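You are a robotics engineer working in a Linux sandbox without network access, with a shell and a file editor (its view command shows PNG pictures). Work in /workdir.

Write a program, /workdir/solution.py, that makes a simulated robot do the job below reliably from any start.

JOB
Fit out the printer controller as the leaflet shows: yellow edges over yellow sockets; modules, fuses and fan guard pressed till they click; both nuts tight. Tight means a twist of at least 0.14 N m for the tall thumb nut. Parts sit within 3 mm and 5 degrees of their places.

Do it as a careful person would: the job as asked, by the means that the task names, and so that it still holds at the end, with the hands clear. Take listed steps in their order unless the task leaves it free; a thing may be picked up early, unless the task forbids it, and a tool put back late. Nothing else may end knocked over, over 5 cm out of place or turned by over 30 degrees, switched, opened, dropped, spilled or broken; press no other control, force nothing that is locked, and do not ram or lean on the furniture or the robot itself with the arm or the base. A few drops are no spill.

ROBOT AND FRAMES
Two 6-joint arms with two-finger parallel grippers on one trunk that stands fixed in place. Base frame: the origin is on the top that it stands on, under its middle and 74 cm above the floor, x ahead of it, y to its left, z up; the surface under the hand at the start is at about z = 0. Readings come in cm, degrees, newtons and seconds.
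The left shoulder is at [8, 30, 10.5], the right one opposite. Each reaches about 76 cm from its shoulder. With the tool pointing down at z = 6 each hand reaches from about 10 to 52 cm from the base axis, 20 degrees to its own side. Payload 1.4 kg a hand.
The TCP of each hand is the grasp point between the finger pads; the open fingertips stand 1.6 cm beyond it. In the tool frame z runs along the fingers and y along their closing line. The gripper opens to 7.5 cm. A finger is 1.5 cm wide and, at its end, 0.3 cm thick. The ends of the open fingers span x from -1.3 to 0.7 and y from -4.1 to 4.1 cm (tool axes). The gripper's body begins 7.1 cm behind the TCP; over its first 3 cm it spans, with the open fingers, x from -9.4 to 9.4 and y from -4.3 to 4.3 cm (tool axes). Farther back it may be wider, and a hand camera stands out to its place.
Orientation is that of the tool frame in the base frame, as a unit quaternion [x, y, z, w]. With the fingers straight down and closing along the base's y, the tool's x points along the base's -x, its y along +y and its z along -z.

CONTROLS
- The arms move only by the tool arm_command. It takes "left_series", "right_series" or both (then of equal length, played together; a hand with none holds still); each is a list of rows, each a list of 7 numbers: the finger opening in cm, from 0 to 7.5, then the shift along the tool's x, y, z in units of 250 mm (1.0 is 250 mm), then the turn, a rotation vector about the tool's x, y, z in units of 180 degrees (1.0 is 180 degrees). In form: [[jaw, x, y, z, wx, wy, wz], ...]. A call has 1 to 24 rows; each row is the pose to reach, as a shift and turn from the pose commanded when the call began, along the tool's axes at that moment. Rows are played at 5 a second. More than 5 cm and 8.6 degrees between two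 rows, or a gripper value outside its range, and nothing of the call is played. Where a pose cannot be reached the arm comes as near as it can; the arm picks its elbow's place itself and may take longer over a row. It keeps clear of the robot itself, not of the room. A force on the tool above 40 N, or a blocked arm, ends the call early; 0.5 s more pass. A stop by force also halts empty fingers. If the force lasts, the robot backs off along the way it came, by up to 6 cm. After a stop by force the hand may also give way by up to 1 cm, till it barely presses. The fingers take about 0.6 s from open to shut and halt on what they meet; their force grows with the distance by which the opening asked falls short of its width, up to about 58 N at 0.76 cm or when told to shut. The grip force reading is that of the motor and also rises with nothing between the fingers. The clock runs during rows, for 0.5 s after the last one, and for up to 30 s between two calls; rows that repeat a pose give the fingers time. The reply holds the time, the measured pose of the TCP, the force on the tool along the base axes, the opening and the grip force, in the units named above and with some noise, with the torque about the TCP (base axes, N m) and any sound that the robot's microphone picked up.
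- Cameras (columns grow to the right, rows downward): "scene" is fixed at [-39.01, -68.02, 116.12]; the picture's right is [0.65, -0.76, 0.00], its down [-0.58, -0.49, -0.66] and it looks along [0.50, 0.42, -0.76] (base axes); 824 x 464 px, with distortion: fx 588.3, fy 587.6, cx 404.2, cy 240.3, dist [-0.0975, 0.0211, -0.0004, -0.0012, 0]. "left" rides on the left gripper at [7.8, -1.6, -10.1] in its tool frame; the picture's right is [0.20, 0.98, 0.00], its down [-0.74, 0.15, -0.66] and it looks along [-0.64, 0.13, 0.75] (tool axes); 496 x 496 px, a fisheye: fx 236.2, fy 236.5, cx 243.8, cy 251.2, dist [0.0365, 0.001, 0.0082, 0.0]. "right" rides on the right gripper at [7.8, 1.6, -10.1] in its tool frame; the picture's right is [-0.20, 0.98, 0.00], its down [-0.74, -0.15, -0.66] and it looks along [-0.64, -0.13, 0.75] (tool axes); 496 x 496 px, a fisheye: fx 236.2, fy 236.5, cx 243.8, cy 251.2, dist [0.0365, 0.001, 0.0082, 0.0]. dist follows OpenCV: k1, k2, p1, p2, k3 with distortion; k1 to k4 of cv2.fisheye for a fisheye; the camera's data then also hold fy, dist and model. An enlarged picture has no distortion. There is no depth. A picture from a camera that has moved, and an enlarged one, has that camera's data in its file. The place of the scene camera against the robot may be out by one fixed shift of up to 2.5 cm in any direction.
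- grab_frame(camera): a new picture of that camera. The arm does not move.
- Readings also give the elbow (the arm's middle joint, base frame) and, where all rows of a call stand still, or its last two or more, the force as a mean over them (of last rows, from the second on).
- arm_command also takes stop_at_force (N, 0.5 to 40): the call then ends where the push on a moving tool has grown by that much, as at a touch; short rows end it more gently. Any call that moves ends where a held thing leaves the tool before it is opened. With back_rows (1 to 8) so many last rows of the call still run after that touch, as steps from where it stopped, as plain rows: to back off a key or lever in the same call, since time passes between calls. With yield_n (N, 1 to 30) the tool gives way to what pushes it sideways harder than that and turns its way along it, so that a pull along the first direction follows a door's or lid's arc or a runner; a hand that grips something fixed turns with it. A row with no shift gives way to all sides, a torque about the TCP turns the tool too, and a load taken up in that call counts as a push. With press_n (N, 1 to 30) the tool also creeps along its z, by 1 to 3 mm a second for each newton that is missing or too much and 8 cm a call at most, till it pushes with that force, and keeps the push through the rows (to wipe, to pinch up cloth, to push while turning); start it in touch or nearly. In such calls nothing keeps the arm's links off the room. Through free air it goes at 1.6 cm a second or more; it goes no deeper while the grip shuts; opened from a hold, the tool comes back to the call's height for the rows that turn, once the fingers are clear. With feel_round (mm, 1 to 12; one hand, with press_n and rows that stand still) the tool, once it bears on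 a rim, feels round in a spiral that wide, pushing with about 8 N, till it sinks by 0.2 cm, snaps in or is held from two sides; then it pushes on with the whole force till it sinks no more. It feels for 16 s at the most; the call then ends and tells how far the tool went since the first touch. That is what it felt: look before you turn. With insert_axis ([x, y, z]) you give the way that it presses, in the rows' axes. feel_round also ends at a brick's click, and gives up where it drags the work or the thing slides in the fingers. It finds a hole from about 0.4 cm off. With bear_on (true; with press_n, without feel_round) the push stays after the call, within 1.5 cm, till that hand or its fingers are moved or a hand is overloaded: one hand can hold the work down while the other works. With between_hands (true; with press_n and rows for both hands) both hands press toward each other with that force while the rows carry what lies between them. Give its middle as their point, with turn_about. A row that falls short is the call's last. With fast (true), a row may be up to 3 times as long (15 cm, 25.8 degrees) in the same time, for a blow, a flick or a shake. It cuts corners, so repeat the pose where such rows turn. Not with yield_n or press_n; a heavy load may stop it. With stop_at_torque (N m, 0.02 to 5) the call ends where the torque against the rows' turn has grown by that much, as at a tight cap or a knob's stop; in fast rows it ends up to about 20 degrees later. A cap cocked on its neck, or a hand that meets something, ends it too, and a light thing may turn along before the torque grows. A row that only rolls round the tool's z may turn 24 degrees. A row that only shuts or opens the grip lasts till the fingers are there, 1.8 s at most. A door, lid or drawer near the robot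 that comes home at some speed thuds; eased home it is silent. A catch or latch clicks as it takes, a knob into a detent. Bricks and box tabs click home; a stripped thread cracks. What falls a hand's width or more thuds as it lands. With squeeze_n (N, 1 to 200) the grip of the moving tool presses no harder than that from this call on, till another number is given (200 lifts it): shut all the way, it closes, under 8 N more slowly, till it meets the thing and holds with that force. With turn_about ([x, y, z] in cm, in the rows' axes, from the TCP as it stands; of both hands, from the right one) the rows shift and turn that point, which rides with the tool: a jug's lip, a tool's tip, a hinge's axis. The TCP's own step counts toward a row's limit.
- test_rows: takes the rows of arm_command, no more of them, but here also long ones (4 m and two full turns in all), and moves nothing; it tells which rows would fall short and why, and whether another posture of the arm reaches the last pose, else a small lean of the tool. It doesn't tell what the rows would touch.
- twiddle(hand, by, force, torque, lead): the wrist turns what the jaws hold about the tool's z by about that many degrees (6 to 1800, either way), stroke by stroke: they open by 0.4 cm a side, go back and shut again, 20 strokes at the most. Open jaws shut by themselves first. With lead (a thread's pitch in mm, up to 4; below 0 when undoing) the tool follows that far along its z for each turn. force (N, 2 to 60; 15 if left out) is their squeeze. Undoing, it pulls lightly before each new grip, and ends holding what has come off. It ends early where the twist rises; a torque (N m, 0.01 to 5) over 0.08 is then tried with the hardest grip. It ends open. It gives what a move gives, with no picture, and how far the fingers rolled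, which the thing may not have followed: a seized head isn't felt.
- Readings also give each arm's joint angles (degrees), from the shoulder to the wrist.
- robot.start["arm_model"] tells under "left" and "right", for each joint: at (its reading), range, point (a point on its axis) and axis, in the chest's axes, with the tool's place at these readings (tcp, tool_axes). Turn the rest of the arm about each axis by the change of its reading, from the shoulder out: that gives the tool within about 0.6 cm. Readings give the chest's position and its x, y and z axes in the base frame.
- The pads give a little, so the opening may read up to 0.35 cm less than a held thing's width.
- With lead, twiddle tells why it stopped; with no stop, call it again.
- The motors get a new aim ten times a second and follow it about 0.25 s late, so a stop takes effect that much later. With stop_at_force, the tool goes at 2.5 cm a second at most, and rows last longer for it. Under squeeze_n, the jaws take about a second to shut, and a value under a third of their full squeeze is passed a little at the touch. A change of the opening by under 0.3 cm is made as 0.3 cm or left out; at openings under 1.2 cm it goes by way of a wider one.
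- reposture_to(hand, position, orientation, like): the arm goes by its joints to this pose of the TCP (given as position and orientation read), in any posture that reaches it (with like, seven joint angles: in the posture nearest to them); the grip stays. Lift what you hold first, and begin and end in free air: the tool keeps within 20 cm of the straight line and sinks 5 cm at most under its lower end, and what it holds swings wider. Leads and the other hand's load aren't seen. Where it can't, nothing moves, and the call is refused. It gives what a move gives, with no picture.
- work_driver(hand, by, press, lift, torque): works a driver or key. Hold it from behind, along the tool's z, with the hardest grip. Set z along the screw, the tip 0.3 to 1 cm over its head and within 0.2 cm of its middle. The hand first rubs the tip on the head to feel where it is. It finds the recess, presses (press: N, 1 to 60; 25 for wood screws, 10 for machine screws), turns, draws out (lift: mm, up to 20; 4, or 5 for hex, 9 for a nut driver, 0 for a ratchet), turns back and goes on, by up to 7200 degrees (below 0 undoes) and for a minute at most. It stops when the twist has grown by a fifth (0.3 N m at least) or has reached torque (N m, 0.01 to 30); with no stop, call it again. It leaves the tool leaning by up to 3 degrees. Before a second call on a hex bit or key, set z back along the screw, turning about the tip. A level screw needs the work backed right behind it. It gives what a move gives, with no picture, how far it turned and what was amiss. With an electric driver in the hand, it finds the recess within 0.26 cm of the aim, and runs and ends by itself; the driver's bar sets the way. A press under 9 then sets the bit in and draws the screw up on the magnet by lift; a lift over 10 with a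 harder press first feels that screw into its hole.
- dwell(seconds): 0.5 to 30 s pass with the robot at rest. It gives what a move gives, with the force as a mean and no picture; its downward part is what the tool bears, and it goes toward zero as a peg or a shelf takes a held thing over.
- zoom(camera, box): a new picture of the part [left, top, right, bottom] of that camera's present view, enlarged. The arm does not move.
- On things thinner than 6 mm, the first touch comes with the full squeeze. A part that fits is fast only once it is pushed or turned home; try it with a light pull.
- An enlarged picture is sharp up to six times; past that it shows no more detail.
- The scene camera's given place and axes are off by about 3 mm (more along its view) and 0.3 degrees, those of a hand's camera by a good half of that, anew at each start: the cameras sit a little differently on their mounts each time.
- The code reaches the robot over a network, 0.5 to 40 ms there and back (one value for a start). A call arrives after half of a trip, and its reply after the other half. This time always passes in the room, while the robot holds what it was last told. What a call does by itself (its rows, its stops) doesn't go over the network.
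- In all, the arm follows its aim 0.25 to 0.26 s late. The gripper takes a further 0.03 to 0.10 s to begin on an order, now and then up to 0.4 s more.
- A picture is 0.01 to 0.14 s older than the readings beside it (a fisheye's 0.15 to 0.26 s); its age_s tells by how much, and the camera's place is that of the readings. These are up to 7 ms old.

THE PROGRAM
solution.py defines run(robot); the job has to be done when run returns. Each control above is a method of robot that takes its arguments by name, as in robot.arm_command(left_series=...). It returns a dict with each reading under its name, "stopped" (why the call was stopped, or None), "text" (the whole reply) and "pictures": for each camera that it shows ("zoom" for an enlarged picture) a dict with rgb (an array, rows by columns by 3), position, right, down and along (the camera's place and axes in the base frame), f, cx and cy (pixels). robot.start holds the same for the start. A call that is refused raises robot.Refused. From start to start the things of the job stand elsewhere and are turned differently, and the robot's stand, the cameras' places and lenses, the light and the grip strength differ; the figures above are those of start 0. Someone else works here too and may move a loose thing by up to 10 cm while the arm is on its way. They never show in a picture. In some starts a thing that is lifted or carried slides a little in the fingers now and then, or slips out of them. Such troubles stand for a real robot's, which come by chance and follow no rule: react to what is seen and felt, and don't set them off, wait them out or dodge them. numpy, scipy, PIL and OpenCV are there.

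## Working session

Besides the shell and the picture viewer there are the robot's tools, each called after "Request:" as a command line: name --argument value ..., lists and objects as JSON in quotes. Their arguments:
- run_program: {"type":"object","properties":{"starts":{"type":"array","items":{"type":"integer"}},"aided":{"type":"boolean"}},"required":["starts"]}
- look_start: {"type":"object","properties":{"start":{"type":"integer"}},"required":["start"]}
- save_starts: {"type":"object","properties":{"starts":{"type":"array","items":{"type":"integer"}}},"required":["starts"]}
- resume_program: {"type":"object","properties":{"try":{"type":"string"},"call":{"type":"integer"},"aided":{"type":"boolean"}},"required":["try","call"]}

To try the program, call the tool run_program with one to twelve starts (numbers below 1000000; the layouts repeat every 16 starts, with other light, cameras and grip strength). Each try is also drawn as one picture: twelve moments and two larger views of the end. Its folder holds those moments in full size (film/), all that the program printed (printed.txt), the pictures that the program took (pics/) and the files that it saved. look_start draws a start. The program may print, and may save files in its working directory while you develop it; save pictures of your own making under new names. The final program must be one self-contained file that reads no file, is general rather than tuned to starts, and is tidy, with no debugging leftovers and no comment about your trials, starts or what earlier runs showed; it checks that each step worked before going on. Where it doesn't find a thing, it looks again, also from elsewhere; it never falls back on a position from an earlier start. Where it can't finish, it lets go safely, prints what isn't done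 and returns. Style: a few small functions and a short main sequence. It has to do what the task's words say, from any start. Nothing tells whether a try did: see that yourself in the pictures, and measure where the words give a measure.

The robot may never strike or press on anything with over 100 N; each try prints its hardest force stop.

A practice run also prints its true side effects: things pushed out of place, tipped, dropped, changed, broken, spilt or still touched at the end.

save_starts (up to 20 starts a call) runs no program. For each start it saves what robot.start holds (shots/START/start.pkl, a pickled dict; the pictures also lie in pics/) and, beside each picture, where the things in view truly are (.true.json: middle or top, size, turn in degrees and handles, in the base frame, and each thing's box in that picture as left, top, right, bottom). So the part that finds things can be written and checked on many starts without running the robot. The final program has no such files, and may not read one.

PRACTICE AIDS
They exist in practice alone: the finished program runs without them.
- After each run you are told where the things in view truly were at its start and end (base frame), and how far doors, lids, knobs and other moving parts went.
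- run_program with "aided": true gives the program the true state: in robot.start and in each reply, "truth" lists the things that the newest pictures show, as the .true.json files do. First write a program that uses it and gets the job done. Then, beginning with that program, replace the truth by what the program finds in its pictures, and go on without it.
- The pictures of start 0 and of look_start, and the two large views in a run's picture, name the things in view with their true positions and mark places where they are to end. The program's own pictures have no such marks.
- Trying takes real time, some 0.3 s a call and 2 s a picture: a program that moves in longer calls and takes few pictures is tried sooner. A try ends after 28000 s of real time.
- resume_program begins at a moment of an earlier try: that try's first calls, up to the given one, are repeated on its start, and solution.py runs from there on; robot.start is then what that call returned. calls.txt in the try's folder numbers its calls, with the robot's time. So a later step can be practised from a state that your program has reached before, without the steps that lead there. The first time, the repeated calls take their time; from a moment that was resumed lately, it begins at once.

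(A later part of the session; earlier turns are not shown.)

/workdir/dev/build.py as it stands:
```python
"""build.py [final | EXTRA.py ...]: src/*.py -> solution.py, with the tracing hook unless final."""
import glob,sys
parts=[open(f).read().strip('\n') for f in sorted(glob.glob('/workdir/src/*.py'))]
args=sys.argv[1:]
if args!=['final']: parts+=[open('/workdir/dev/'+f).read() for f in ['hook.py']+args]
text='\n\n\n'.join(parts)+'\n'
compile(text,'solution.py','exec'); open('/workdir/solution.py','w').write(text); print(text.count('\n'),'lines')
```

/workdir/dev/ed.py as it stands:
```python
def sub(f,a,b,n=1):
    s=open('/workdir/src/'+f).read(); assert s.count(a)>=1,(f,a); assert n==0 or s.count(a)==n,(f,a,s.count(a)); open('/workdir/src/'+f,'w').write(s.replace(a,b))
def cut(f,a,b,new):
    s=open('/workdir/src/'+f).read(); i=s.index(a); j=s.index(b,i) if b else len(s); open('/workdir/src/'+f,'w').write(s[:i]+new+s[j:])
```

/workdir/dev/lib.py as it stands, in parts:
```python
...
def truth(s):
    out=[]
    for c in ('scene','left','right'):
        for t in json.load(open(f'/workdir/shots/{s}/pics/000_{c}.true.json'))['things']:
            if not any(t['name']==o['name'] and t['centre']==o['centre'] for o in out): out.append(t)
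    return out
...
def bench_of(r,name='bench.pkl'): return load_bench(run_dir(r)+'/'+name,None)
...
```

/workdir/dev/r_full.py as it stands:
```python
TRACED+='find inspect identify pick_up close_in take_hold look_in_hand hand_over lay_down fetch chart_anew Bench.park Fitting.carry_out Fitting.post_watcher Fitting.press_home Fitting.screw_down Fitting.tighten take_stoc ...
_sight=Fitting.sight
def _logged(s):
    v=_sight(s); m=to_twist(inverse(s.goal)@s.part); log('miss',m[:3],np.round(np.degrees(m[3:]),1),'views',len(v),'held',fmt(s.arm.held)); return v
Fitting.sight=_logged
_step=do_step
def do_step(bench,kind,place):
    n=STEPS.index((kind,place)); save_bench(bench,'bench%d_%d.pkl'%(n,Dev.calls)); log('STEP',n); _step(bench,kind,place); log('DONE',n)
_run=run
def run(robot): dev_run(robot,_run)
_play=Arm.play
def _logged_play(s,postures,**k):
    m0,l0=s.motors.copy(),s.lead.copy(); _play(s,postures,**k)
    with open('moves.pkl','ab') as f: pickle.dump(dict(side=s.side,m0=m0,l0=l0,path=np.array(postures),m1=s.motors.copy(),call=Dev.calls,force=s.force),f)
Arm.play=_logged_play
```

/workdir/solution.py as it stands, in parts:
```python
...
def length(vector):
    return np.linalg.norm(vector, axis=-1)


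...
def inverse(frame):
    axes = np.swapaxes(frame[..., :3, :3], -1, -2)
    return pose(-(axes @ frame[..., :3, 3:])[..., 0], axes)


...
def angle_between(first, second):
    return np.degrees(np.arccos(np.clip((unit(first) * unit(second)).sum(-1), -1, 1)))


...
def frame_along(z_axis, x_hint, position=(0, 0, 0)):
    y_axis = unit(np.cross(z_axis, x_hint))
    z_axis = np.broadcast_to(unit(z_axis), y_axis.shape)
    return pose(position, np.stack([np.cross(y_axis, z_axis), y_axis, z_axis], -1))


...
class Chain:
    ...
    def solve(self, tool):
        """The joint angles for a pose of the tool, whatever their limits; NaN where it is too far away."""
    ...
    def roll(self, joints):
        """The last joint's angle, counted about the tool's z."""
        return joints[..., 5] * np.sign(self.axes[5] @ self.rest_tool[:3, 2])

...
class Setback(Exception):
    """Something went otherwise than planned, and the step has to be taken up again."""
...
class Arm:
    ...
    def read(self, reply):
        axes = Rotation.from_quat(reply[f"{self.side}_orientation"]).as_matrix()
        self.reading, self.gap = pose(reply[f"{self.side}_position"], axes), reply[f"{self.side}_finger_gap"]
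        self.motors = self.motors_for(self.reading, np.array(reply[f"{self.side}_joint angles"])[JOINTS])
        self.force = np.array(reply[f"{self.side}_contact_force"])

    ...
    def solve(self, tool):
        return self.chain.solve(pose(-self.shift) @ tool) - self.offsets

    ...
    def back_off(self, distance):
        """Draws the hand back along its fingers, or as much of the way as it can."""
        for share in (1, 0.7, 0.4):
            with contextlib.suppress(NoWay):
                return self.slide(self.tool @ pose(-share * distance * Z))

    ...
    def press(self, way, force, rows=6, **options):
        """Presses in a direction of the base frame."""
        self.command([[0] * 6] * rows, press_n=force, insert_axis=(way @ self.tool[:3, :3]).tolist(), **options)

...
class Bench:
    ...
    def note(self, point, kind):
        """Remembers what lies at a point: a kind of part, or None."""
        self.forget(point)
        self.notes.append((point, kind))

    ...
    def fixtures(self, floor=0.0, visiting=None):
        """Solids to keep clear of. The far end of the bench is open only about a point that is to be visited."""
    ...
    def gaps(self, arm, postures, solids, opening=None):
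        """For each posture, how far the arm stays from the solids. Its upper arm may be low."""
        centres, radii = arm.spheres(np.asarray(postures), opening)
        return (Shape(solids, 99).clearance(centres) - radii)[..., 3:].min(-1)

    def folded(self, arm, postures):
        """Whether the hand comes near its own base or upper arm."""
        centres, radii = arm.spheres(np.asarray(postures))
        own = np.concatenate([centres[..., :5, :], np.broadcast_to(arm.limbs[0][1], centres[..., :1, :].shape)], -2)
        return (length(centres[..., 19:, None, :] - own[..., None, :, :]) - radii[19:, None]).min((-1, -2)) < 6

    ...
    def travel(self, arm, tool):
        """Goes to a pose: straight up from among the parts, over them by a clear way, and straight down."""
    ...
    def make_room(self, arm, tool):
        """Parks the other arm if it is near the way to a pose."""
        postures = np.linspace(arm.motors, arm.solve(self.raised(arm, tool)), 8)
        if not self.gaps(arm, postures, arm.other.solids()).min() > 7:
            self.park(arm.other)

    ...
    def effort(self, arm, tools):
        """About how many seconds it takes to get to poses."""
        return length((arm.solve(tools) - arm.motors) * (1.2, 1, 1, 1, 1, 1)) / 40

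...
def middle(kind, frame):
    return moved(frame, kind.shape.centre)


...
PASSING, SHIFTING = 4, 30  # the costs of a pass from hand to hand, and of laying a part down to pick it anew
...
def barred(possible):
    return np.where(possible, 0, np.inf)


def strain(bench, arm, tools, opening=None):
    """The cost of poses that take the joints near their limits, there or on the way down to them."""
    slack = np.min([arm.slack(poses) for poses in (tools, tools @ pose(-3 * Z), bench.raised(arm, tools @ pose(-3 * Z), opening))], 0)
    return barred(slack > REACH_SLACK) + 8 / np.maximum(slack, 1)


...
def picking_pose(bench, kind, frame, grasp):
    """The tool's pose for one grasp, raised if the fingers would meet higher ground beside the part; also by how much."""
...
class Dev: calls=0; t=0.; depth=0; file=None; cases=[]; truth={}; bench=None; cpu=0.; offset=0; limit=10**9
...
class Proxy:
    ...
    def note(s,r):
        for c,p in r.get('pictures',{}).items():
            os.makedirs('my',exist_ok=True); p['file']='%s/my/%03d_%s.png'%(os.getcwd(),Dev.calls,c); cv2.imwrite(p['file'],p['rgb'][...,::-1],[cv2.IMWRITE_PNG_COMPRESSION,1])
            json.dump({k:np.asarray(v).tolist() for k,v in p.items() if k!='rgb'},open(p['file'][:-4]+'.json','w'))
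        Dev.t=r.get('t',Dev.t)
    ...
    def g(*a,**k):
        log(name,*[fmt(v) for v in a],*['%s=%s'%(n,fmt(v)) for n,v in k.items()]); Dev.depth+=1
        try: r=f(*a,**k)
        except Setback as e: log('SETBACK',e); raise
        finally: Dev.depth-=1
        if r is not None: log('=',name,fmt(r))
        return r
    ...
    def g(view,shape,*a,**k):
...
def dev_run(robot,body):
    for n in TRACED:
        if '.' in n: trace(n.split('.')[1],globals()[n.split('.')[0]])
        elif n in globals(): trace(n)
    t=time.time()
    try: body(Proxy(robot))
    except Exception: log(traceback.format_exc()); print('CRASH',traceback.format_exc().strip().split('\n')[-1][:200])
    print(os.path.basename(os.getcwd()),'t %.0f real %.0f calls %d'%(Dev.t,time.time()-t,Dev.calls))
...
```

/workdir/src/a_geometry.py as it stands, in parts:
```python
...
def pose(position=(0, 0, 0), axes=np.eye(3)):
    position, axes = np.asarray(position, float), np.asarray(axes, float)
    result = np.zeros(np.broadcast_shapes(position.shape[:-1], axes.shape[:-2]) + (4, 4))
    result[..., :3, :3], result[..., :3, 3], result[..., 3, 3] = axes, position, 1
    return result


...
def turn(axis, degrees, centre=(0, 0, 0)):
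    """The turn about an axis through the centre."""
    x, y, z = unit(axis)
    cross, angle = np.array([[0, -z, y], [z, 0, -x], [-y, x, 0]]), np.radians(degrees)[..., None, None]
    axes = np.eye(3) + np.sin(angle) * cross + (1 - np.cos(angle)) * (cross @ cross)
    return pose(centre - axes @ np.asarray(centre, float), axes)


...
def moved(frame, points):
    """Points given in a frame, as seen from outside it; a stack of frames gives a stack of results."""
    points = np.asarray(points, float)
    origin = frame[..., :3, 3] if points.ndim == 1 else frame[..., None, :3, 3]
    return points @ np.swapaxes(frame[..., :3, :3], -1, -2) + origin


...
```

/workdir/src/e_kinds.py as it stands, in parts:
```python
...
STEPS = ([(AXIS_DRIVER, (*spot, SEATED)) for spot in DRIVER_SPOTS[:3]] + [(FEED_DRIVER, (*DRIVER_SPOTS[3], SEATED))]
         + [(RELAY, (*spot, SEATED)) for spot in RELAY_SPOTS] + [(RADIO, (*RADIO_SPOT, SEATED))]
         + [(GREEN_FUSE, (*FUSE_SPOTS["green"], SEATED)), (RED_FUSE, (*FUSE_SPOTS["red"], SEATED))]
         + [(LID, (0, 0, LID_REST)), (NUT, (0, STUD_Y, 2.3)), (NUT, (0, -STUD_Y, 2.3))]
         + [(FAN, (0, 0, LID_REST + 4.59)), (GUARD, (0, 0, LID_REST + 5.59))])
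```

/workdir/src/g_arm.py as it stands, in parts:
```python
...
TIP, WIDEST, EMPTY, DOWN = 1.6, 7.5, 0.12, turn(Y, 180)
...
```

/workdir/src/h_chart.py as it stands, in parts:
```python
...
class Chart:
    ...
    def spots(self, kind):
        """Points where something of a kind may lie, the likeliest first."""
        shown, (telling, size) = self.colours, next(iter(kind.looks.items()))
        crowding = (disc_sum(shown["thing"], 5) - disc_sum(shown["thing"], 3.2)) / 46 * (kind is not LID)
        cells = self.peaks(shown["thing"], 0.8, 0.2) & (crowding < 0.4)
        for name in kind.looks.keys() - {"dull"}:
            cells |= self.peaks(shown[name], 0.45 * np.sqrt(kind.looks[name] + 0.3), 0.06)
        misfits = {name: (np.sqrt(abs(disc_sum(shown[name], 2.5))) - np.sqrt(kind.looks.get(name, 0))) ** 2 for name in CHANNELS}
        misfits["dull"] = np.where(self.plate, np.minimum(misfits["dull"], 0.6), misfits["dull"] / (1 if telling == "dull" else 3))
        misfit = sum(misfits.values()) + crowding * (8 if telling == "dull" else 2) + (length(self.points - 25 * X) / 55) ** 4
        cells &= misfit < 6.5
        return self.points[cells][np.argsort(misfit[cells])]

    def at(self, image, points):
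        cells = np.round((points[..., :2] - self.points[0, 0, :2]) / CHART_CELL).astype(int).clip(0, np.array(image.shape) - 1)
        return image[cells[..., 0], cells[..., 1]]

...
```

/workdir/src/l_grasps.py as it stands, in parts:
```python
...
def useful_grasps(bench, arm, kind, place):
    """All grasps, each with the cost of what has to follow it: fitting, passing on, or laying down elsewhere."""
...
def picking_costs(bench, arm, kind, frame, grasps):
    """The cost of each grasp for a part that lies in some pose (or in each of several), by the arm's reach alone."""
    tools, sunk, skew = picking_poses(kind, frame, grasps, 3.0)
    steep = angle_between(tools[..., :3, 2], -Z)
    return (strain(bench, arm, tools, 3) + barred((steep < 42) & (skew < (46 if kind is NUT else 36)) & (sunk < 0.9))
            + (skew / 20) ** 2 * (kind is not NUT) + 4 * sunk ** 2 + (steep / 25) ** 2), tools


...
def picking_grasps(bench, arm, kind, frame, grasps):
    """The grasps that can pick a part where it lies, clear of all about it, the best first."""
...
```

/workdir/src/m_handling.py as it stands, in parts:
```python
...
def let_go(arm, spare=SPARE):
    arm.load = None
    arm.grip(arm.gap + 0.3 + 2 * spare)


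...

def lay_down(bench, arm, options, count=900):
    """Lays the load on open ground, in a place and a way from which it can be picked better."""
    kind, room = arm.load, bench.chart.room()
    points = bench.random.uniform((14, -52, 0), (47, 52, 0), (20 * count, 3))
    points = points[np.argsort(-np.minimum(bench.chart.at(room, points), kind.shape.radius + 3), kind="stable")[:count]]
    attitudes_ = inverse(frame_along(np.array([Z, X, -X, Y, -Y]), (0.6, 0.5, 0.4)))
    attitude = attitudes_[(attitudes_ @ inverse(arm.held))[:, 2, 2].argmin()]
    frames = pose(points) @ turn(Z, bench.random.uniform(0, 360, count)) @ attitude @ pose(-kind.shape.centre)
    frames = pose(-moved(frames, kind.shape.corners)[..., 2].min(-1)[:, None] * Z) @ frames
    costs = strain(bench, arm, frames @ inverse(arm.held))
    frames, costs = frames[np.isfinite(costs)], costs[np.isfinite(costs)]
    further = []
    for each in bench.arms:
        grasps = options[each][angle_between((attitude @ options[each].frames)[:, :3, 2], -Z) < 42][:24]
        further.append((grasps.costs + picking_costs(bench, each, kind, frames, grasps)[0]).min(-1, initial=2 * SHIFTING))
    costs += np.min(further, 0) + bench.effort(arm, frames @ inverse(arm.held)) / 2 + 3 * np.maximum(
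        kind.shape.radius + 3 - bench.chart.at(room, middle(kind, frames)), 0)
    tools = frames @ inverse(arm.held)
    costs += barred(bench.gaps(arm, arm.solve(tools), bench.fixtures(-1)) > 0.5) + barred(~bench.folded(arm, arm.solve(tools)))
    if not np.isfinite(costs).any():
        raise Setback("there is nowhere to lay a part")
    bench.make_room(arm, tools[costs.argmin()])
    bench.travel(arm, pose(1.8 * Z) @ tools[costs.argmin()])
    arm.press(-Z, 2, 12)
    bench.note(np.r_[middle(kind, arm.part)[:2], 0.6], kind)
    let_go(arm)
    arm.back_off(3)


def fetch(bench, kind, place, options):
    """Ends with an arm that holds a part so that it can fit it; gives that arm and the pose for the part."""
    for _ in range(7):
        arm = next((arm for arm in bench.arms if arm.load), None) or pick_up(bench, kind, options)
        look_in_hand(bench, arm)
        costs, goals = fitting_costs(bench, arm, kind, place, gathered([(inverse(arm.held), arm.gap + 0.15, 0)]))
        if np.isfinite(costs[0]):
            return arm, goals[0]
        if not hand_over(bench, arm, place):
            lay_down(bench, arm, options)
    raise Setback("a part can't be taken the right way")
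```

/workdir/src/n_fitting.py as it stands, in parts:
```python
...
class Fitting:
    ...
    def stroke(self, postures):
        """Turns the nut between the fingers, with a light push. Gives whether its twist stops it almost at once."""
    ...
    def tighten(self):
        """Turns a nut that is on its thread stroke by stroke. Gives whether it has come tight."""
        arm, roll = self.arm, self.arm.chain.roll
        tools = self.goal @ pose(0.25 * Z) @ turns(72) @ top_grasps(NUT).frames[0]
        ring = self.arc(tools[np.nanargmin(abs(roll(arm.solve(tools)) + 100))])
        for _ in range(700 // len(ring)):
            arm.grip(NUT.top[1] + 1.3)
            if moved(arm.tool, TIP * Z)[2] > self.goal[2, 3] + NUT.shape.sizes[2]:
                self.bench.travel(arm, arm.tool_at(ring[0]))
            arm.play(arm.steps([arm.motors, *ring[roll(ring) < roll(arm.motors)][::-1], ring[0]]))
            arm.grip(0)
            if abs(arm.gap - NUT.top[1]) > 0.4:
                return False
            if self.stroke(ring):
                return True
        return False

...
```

View /workdir/pics/m.png

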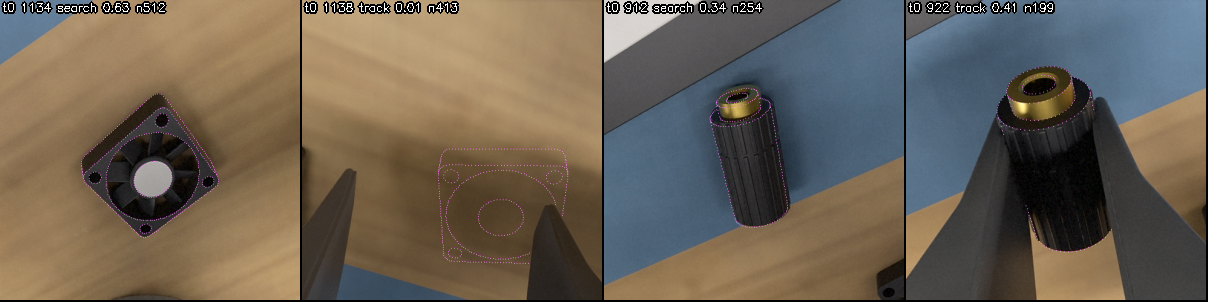

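```bash
cd /workdir/dev; export OMP_NUM_THREADS=1 OPENBLAS_NUM_THREADS=1; cat > n4.py <<'EOF'
from lib import *
b=bench_of('023_start0','bench11_908.pkl'); kind,place=STEPS[11]
a=b.arms[0]; o=useful_grasps(b,a,kind,place)
for f,c in zip(o.frames,o.costs):
    if abs(f[1,2])>.5 and f[1,2]>0: print('%.1f'%c,'z',f[:3,2],'x',f[:3,0],'tip',moved(f,TIP*Z))
for p in ((20.26,-2.07),(17.3,4.2),(18,14),(38,-16),(25,22)):
    out=[]
    for yaw in range(0,360,30):
        T=pose((*p,.96))@turn(Z,yaw)@turn(Y,90)@turn(Z,10)@pose(-kind.shape.centre)
        out.append('%4.1f/%4.1f'%((o.costs+picking_costs(b,a,kind,T,o)[0]).min().clip(0,99),picking_grasps(b,a,kind,T,o).costs.min(initial=99)))
    print(p,*out)
EOF
python n4.py
```

```text
5.0 z [0. 1. 0.] x [0. 0. 1.] tip [0.   0.6  1.62]
5.3 z [0.   0.98 0.21] x [-0.   -0.21  0.98] tip [0.   0.59 1.74]
5.5 z [ 0.    0.98 -0.21] x [0.   0.21 0.98] tip [0.   0.59 1.5 ]
6.0 z [0.   0.91 0.41] x [-0.   -0.41  0.91] tip [0.   0.55 1.86]
6.4 z [0.   0.91 0.41] x [ 0.    0.41 -0.91] tip [0.   0.55 1.86]
7.1 z [0.   0.81 0.59] x [-0.   -0.59  0.81] tip [0.   0.49 1.97]
7.3 z [0.   0.81 0.59] x [ 0.    0.59 -0.81] tip [0.   0.49 1.97]
11.7 z [0.   0.59 0.81] x [-0.   -0.81  0.59] tip [0.  0.  2.2]
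11.7 z [0.   0.59 0.81] x [ 0.    0.81 -0.59] tip [0.  0.  2.2]
30.0 z [0. 1. 0.] x [ 0. -0. -1.] tip [0.   0.6  1.62]
30.2 z [ 0.    0.98 -0.21] x [ 0.   -0.21 -0.98] tip [0.   0.59 1.5 ]
30.2 z [0.   0.98 0.21] x [ 0.    0.21 -0.98] tip [0.   0.59 1.74]
30.9 z [ 0.    0.91 -0.41] x [ 0.   -0.41 -0.91] tip [0.   0.55 1.38]
30.9 z [ 0.    0.91 -0.41] x [0.   0.41 0.91] tip [0.   0.55 1.38]
32.1 z [ 0.    0.81 -0.59] x [ 0.   -0.59 -0.81] tip [0.   0.49 1.27]
32.1 z [ 0.    0.81 -0.59] x [0.   0.59 0.81] tip [0.   0.49 1.27]
34.5 z [ 0.    0.59 -0.81] x [-0.   -0.81 -0.59] tip [0.   0.   3.24]
34.5 z [ 0.29  0.51 -0.81] x [-0.4  -0.7  -0.59] tip [0.   0.   3.24]
34.5 z [ 0.29  0.51 -0.81] x [0.4  0.7  0.59] tip [0.   0.   3.24]
34.5 z [-0.29  0.51 -0.81] x [-0.4   0.7   0.59] tip [0.   0.   3.24]
34.5 z [ 0.    0.59 -0.81] x [0.   0.81 0.59] tip [0.   0.   3.24]
34.5 z [-0.29  0.51 -0.81] x [ 0.4  -0.7  -0.59] tip [0.   0.   3.24]
(20.26, -2.07)  5.5/ 5.5  5.6/ 6.5  5.6/ 6.5  5.7/ 6.6  5.7/12.0  5.7/33.4  5.6/ 6.5  5.5/31.5  7.7/31.6  7.7/99.0  7.6/ 8.9  7.7/99.0
(17.3, 4.2)  5.5/ 5.5  5.5/ 5.5  5.5/ 5.5  5.5/ 5.5  5.5/ 6.0  5.5/ 6.0  5.5/30.5  5.5/ 6.3  7.5/ 7.7  7.7/ 7.7  7.7/ 7.7  7.7/ 7.7
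(18, 14)  6.0/ 6.0  5.4/ 5.4  5.4/ 5.4  5.4/ 5.4  5.4/ 5.4  5.4/ 5.4  5.4/ 5.4  5.4/ 5.4  5.5/ 5.5  7.7/ 7.7  7.8/30.4  7.8/ 7.8
(38, -16)  7.4/99.0 99.0/99.0 32.8/32.8 32.3/32.3 32.2/99.0 32.2/99.0 33.4/99.0 99.0/99.0  7.9/ 7.9  7.8/ 7.8  7.7/99.0  7.7/99.0
(25, 22)  7.7/10.0  6.0/ 8.3  5.4/ 7.3  5.4/ 7.3  5.4/ 7.3  5.4/ 7.3  5.4/ 7.3  5.4/ 7.3  5.4/ 7.3  5.5/ 7.4  7.7/10.0  7.8/32.3
```

```bash
cd /workdir/dev; export OMP_NUM_THREADS=1 OPENBLAS_NUM_THREADS=1; python - <<'EOF'
from ed import *
cut('m_handling.py','def lay_down(','def fetch(','''def laying_places(bench, arm, options, count=900):
    """Poses on open ground in which an arm can lay its load, and what they cost; the handiest to pick it from first."""
    kind, room = arm.load, bench.chart.room()
    points = bench.random.uniform((14, -52, 0), (47, 52, 0), (20 * count, 3))
    points = points[np.argsort(-np.minimum(bench.chart.at(room, points), kind.shape.radius + 3), kind="stable")[:count]]
    level = inverse(frame_along(np.array([X, Y, Z, -X, -Y, -Z]), (0.6, 0.5, 0.4)))
    attitude = level[(level @ inverse(arm.held))[:, 2, 2].argmin()]
    frames = pose(points) @ turn(Z, bench.random.uniform(0, 360, count)) @ attitude @ pose(-kind.shape.centre)
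    frames = pose(-moved(frames, kind.shape.corners)[..., 2].min(-1)[:, None] * Z) @ frames
    frames = frames[np.isfinite(strain(bench, arm, frames @ inverse(arm.held)))]
    tools, centres, further = frames @ inverse(arm.held), middle(kind, frames), []
    for each in bench.arms:
        grasps = options[each][angle_between((attitude @ options[each].frames)[:, :3, 2], -Z) < 42][:24]
        further.append((grasps.costs + picking_costs(bench, each, kind, frames, grasps)[0]).min(-1, initial=2 * SHIFTING))
    costs = (strain(bench, arm, tools) + bench.effort(arm, tools) / 3 + length(centres - 25 * X) / 10
             + 3 * np.maximum(kind.shape.radius + 3 - bench.chart.at(room, centres), 0)
             + barred((bench.gaps(arm, arm.solve(tools), bench.fixtures(-1.5)) > 0.5) & ~bench.folded(arm, arm.solve(tools))))
    order = np.argsort(costs + np.min(further, 0))[: np.isfinite(costs).sum()]
    return frames[order], costs[order]


def lay_down(bench, arm, options):
    """Lays the load where it can be picked better. The fingers open by degrees, so that it doesn't roll."""
    kind, (frames, costs) = arm.load, laying_places(bench, arm, options)
    if not len(frames):
        raise Setback("there is nowhere to lay a part")
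    picking = [min(picking_grasps(bench, each, kind, frame, options[each]).costs.min(initial=2 * SHIFTING) for each in bench.arms) for frame in frames[:12]]
    tool = frames[np.argmin(costs[:12] + picking)] @ inverse(arm.held)
    bench.make_room(arm, tool)
    bench.travel(arm, pose(1.8 * Z) @ tool)
    arm.press(-Z, 1.5, 14)
    bench.note(np.r_[middle(kind, arm.part)[:2], 0.6], kind)
    let_go(arm, 0.05)
    let_go(arm, 0.4)
    arm.back_off(3)


''')
sub('n_fitting.py','''        for _ in range(700 // len(ring)):
''','''        for _ in range(760 // len(ring)):
''')
sub('n_fitting.py','''            if self.stroke(ring):
                return True
''','''            stops = stops + 1 if self.stroke(ring) else 0
            if stops == 2:
                return True
''')
sub('n_fitting.py','arm, roll = self.arm, self.arm.chain.roll','arm, roll, stops = self.arm, self.arm.chain.roll, 0')
sub('n_fitting.py','Gives whether it has come tight.','Gives whether two strokes running have found it tight.')
sub('h_chart.py','cells &= misfit < 6.5','cells &= (misfit < 6.5) & (abs(self.points[..., 1]) < 66)')
s=open('r_full.py').read().replace("def run(robot): dev_run(robot,_run)","def run(robot): Dev.limit=1750; dev_run(robot,_run)"); open('r_full.py','w').write(s)
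EOF
cat > n4.py <<'EOF'
from lib import *
b=bench_of('023_start0','bench11_908.pkl'); kind,place=STEPS[11]
o={a:useful_grasps(b,a,kind,place) for a in b.arms}; a=b.arms[1]
T=frame_along(np.array([-.96,.27,0]),Z,(20.26,-2.07,.96)); g=picking_grasps(b,a,kind,T,o[a])
for k in range(2):
    a.load=kind; a.gap=1.8; a.held=inverse(picking_pose(b,kind,T,g[[k]])[0])@T; t=time.time()
    F,c=laying_places(b,a,o); p=[min(picking_grasps(b,e,kind,f,o[e]).costs.min(initial=60) for e in b.arms) for f in F[:12]]
    print(len(F),time.time()-t,F[np.argmin(c[:12]+p),:3,3],np.round(c[:12],1),np.round(p,1))
P=np.array([t['centre'] for s in range(16) for t in truth(s) if any(w in t['name'] for w in('driver','relay','radio','fuse','nut','fan','lid'))]); print(P.min(0),P.max(0))
EOF
python n4.py; cd ..; python dev/build.py r_full.py; python -m pyflakes solution.py 2>&1 | head
```

```text
323 1.6789085865020752 [17.05  9.    0.96] [2.6 2.6 2.6 2.9 3.2 3.3 3.3 3.4 3.2 3.3 3.2 3. ] [5.4 5.4 5.7 6.1 6.5 5.4 5.4 5.4 6.2 5.5 6.2 5.9]
291 1.4916472434997559 [ 17.29 -12.97   0.96] [2.8 3.3 3.2 3.3 3.4 3.3 3.6 3.5 3.5 3.8 3.8 3.6] [5.9 5.6 6.1 6.1 6.1 6.3 6.1 6.2 6.4 8.  8.1 6.5]
[  7.  -65.6   0.2] [60.5 59.7  3.1]
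2179 lines
python3.13: No module named pyflakes
```

```bash
cd /workdir/dev; python - <<'EOF'
from lib import *
for s in range(16):
    for t in truth(s):
        c=t['centre']
        if any(w in t['name'] for w in('driver','relay','radio','fuse','nut','fan','lid')) and (abs(c[1])>54 or c[0]>52): print(s,t['name'],c,end='; ')
EOF
```

```text
1 controller lid [50.4, -56.6, 3.1]; 1 cooling fan [21.4, -65.6, 0.5]; 1 fan guard [30.9, -60.6, 0.4]; 2 feed driver [58.3, 18.8, 0.7]; 2 red fuse [56.8, 35.5, 0.2]; 3 controller lid [52.3, -39.3, 3.1]; 3 heater relay [52.4, 28.6, 0.8]; 5 controller lid [54.5, -48.1, 3.1]; 6 heater relay [59.4, 56.2, 0.8]; 6 red fuse [19.5, 59.7, 0.2]; 7 radio module [56.3, 37.2, 0.8]; 8 heater relay [52.5, 40.9, 0.8]; 9 radio module [57.3, 33.2, 0.8]; 10 red fuse [59.8, 26.7, 0.2]; 10 green fuse [56.3, 39.9, 0.2]; 12 heater relay [52.6, 31.6, 0.8]; 13 controller lid [41.3, -55.8, 3.1]; 13 axis driver [56.7, 26.8, 0.7]; 13 axis driver [52.5, 21.8, 0.7]; 14 controller lid [48.0, -58.5, 3.1]; 14 cooling fan [12.8, -62.6, 0.5]; 14 red fuse [54.6, 12.5, 0.2]; 15 red fuse [60.5, 13.9, 0.2]; 15 tall thumb nut [14.1, -55.8, 1.0]; 
```

```bash
cd /workdir; sed -i 's/abs(self.points\[..., 1\]) < 66/abs(self.points[..., 1]) < 72/' src/h_chart.py; python dev/build.py r_full.py
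```

```text
2179 lines
```

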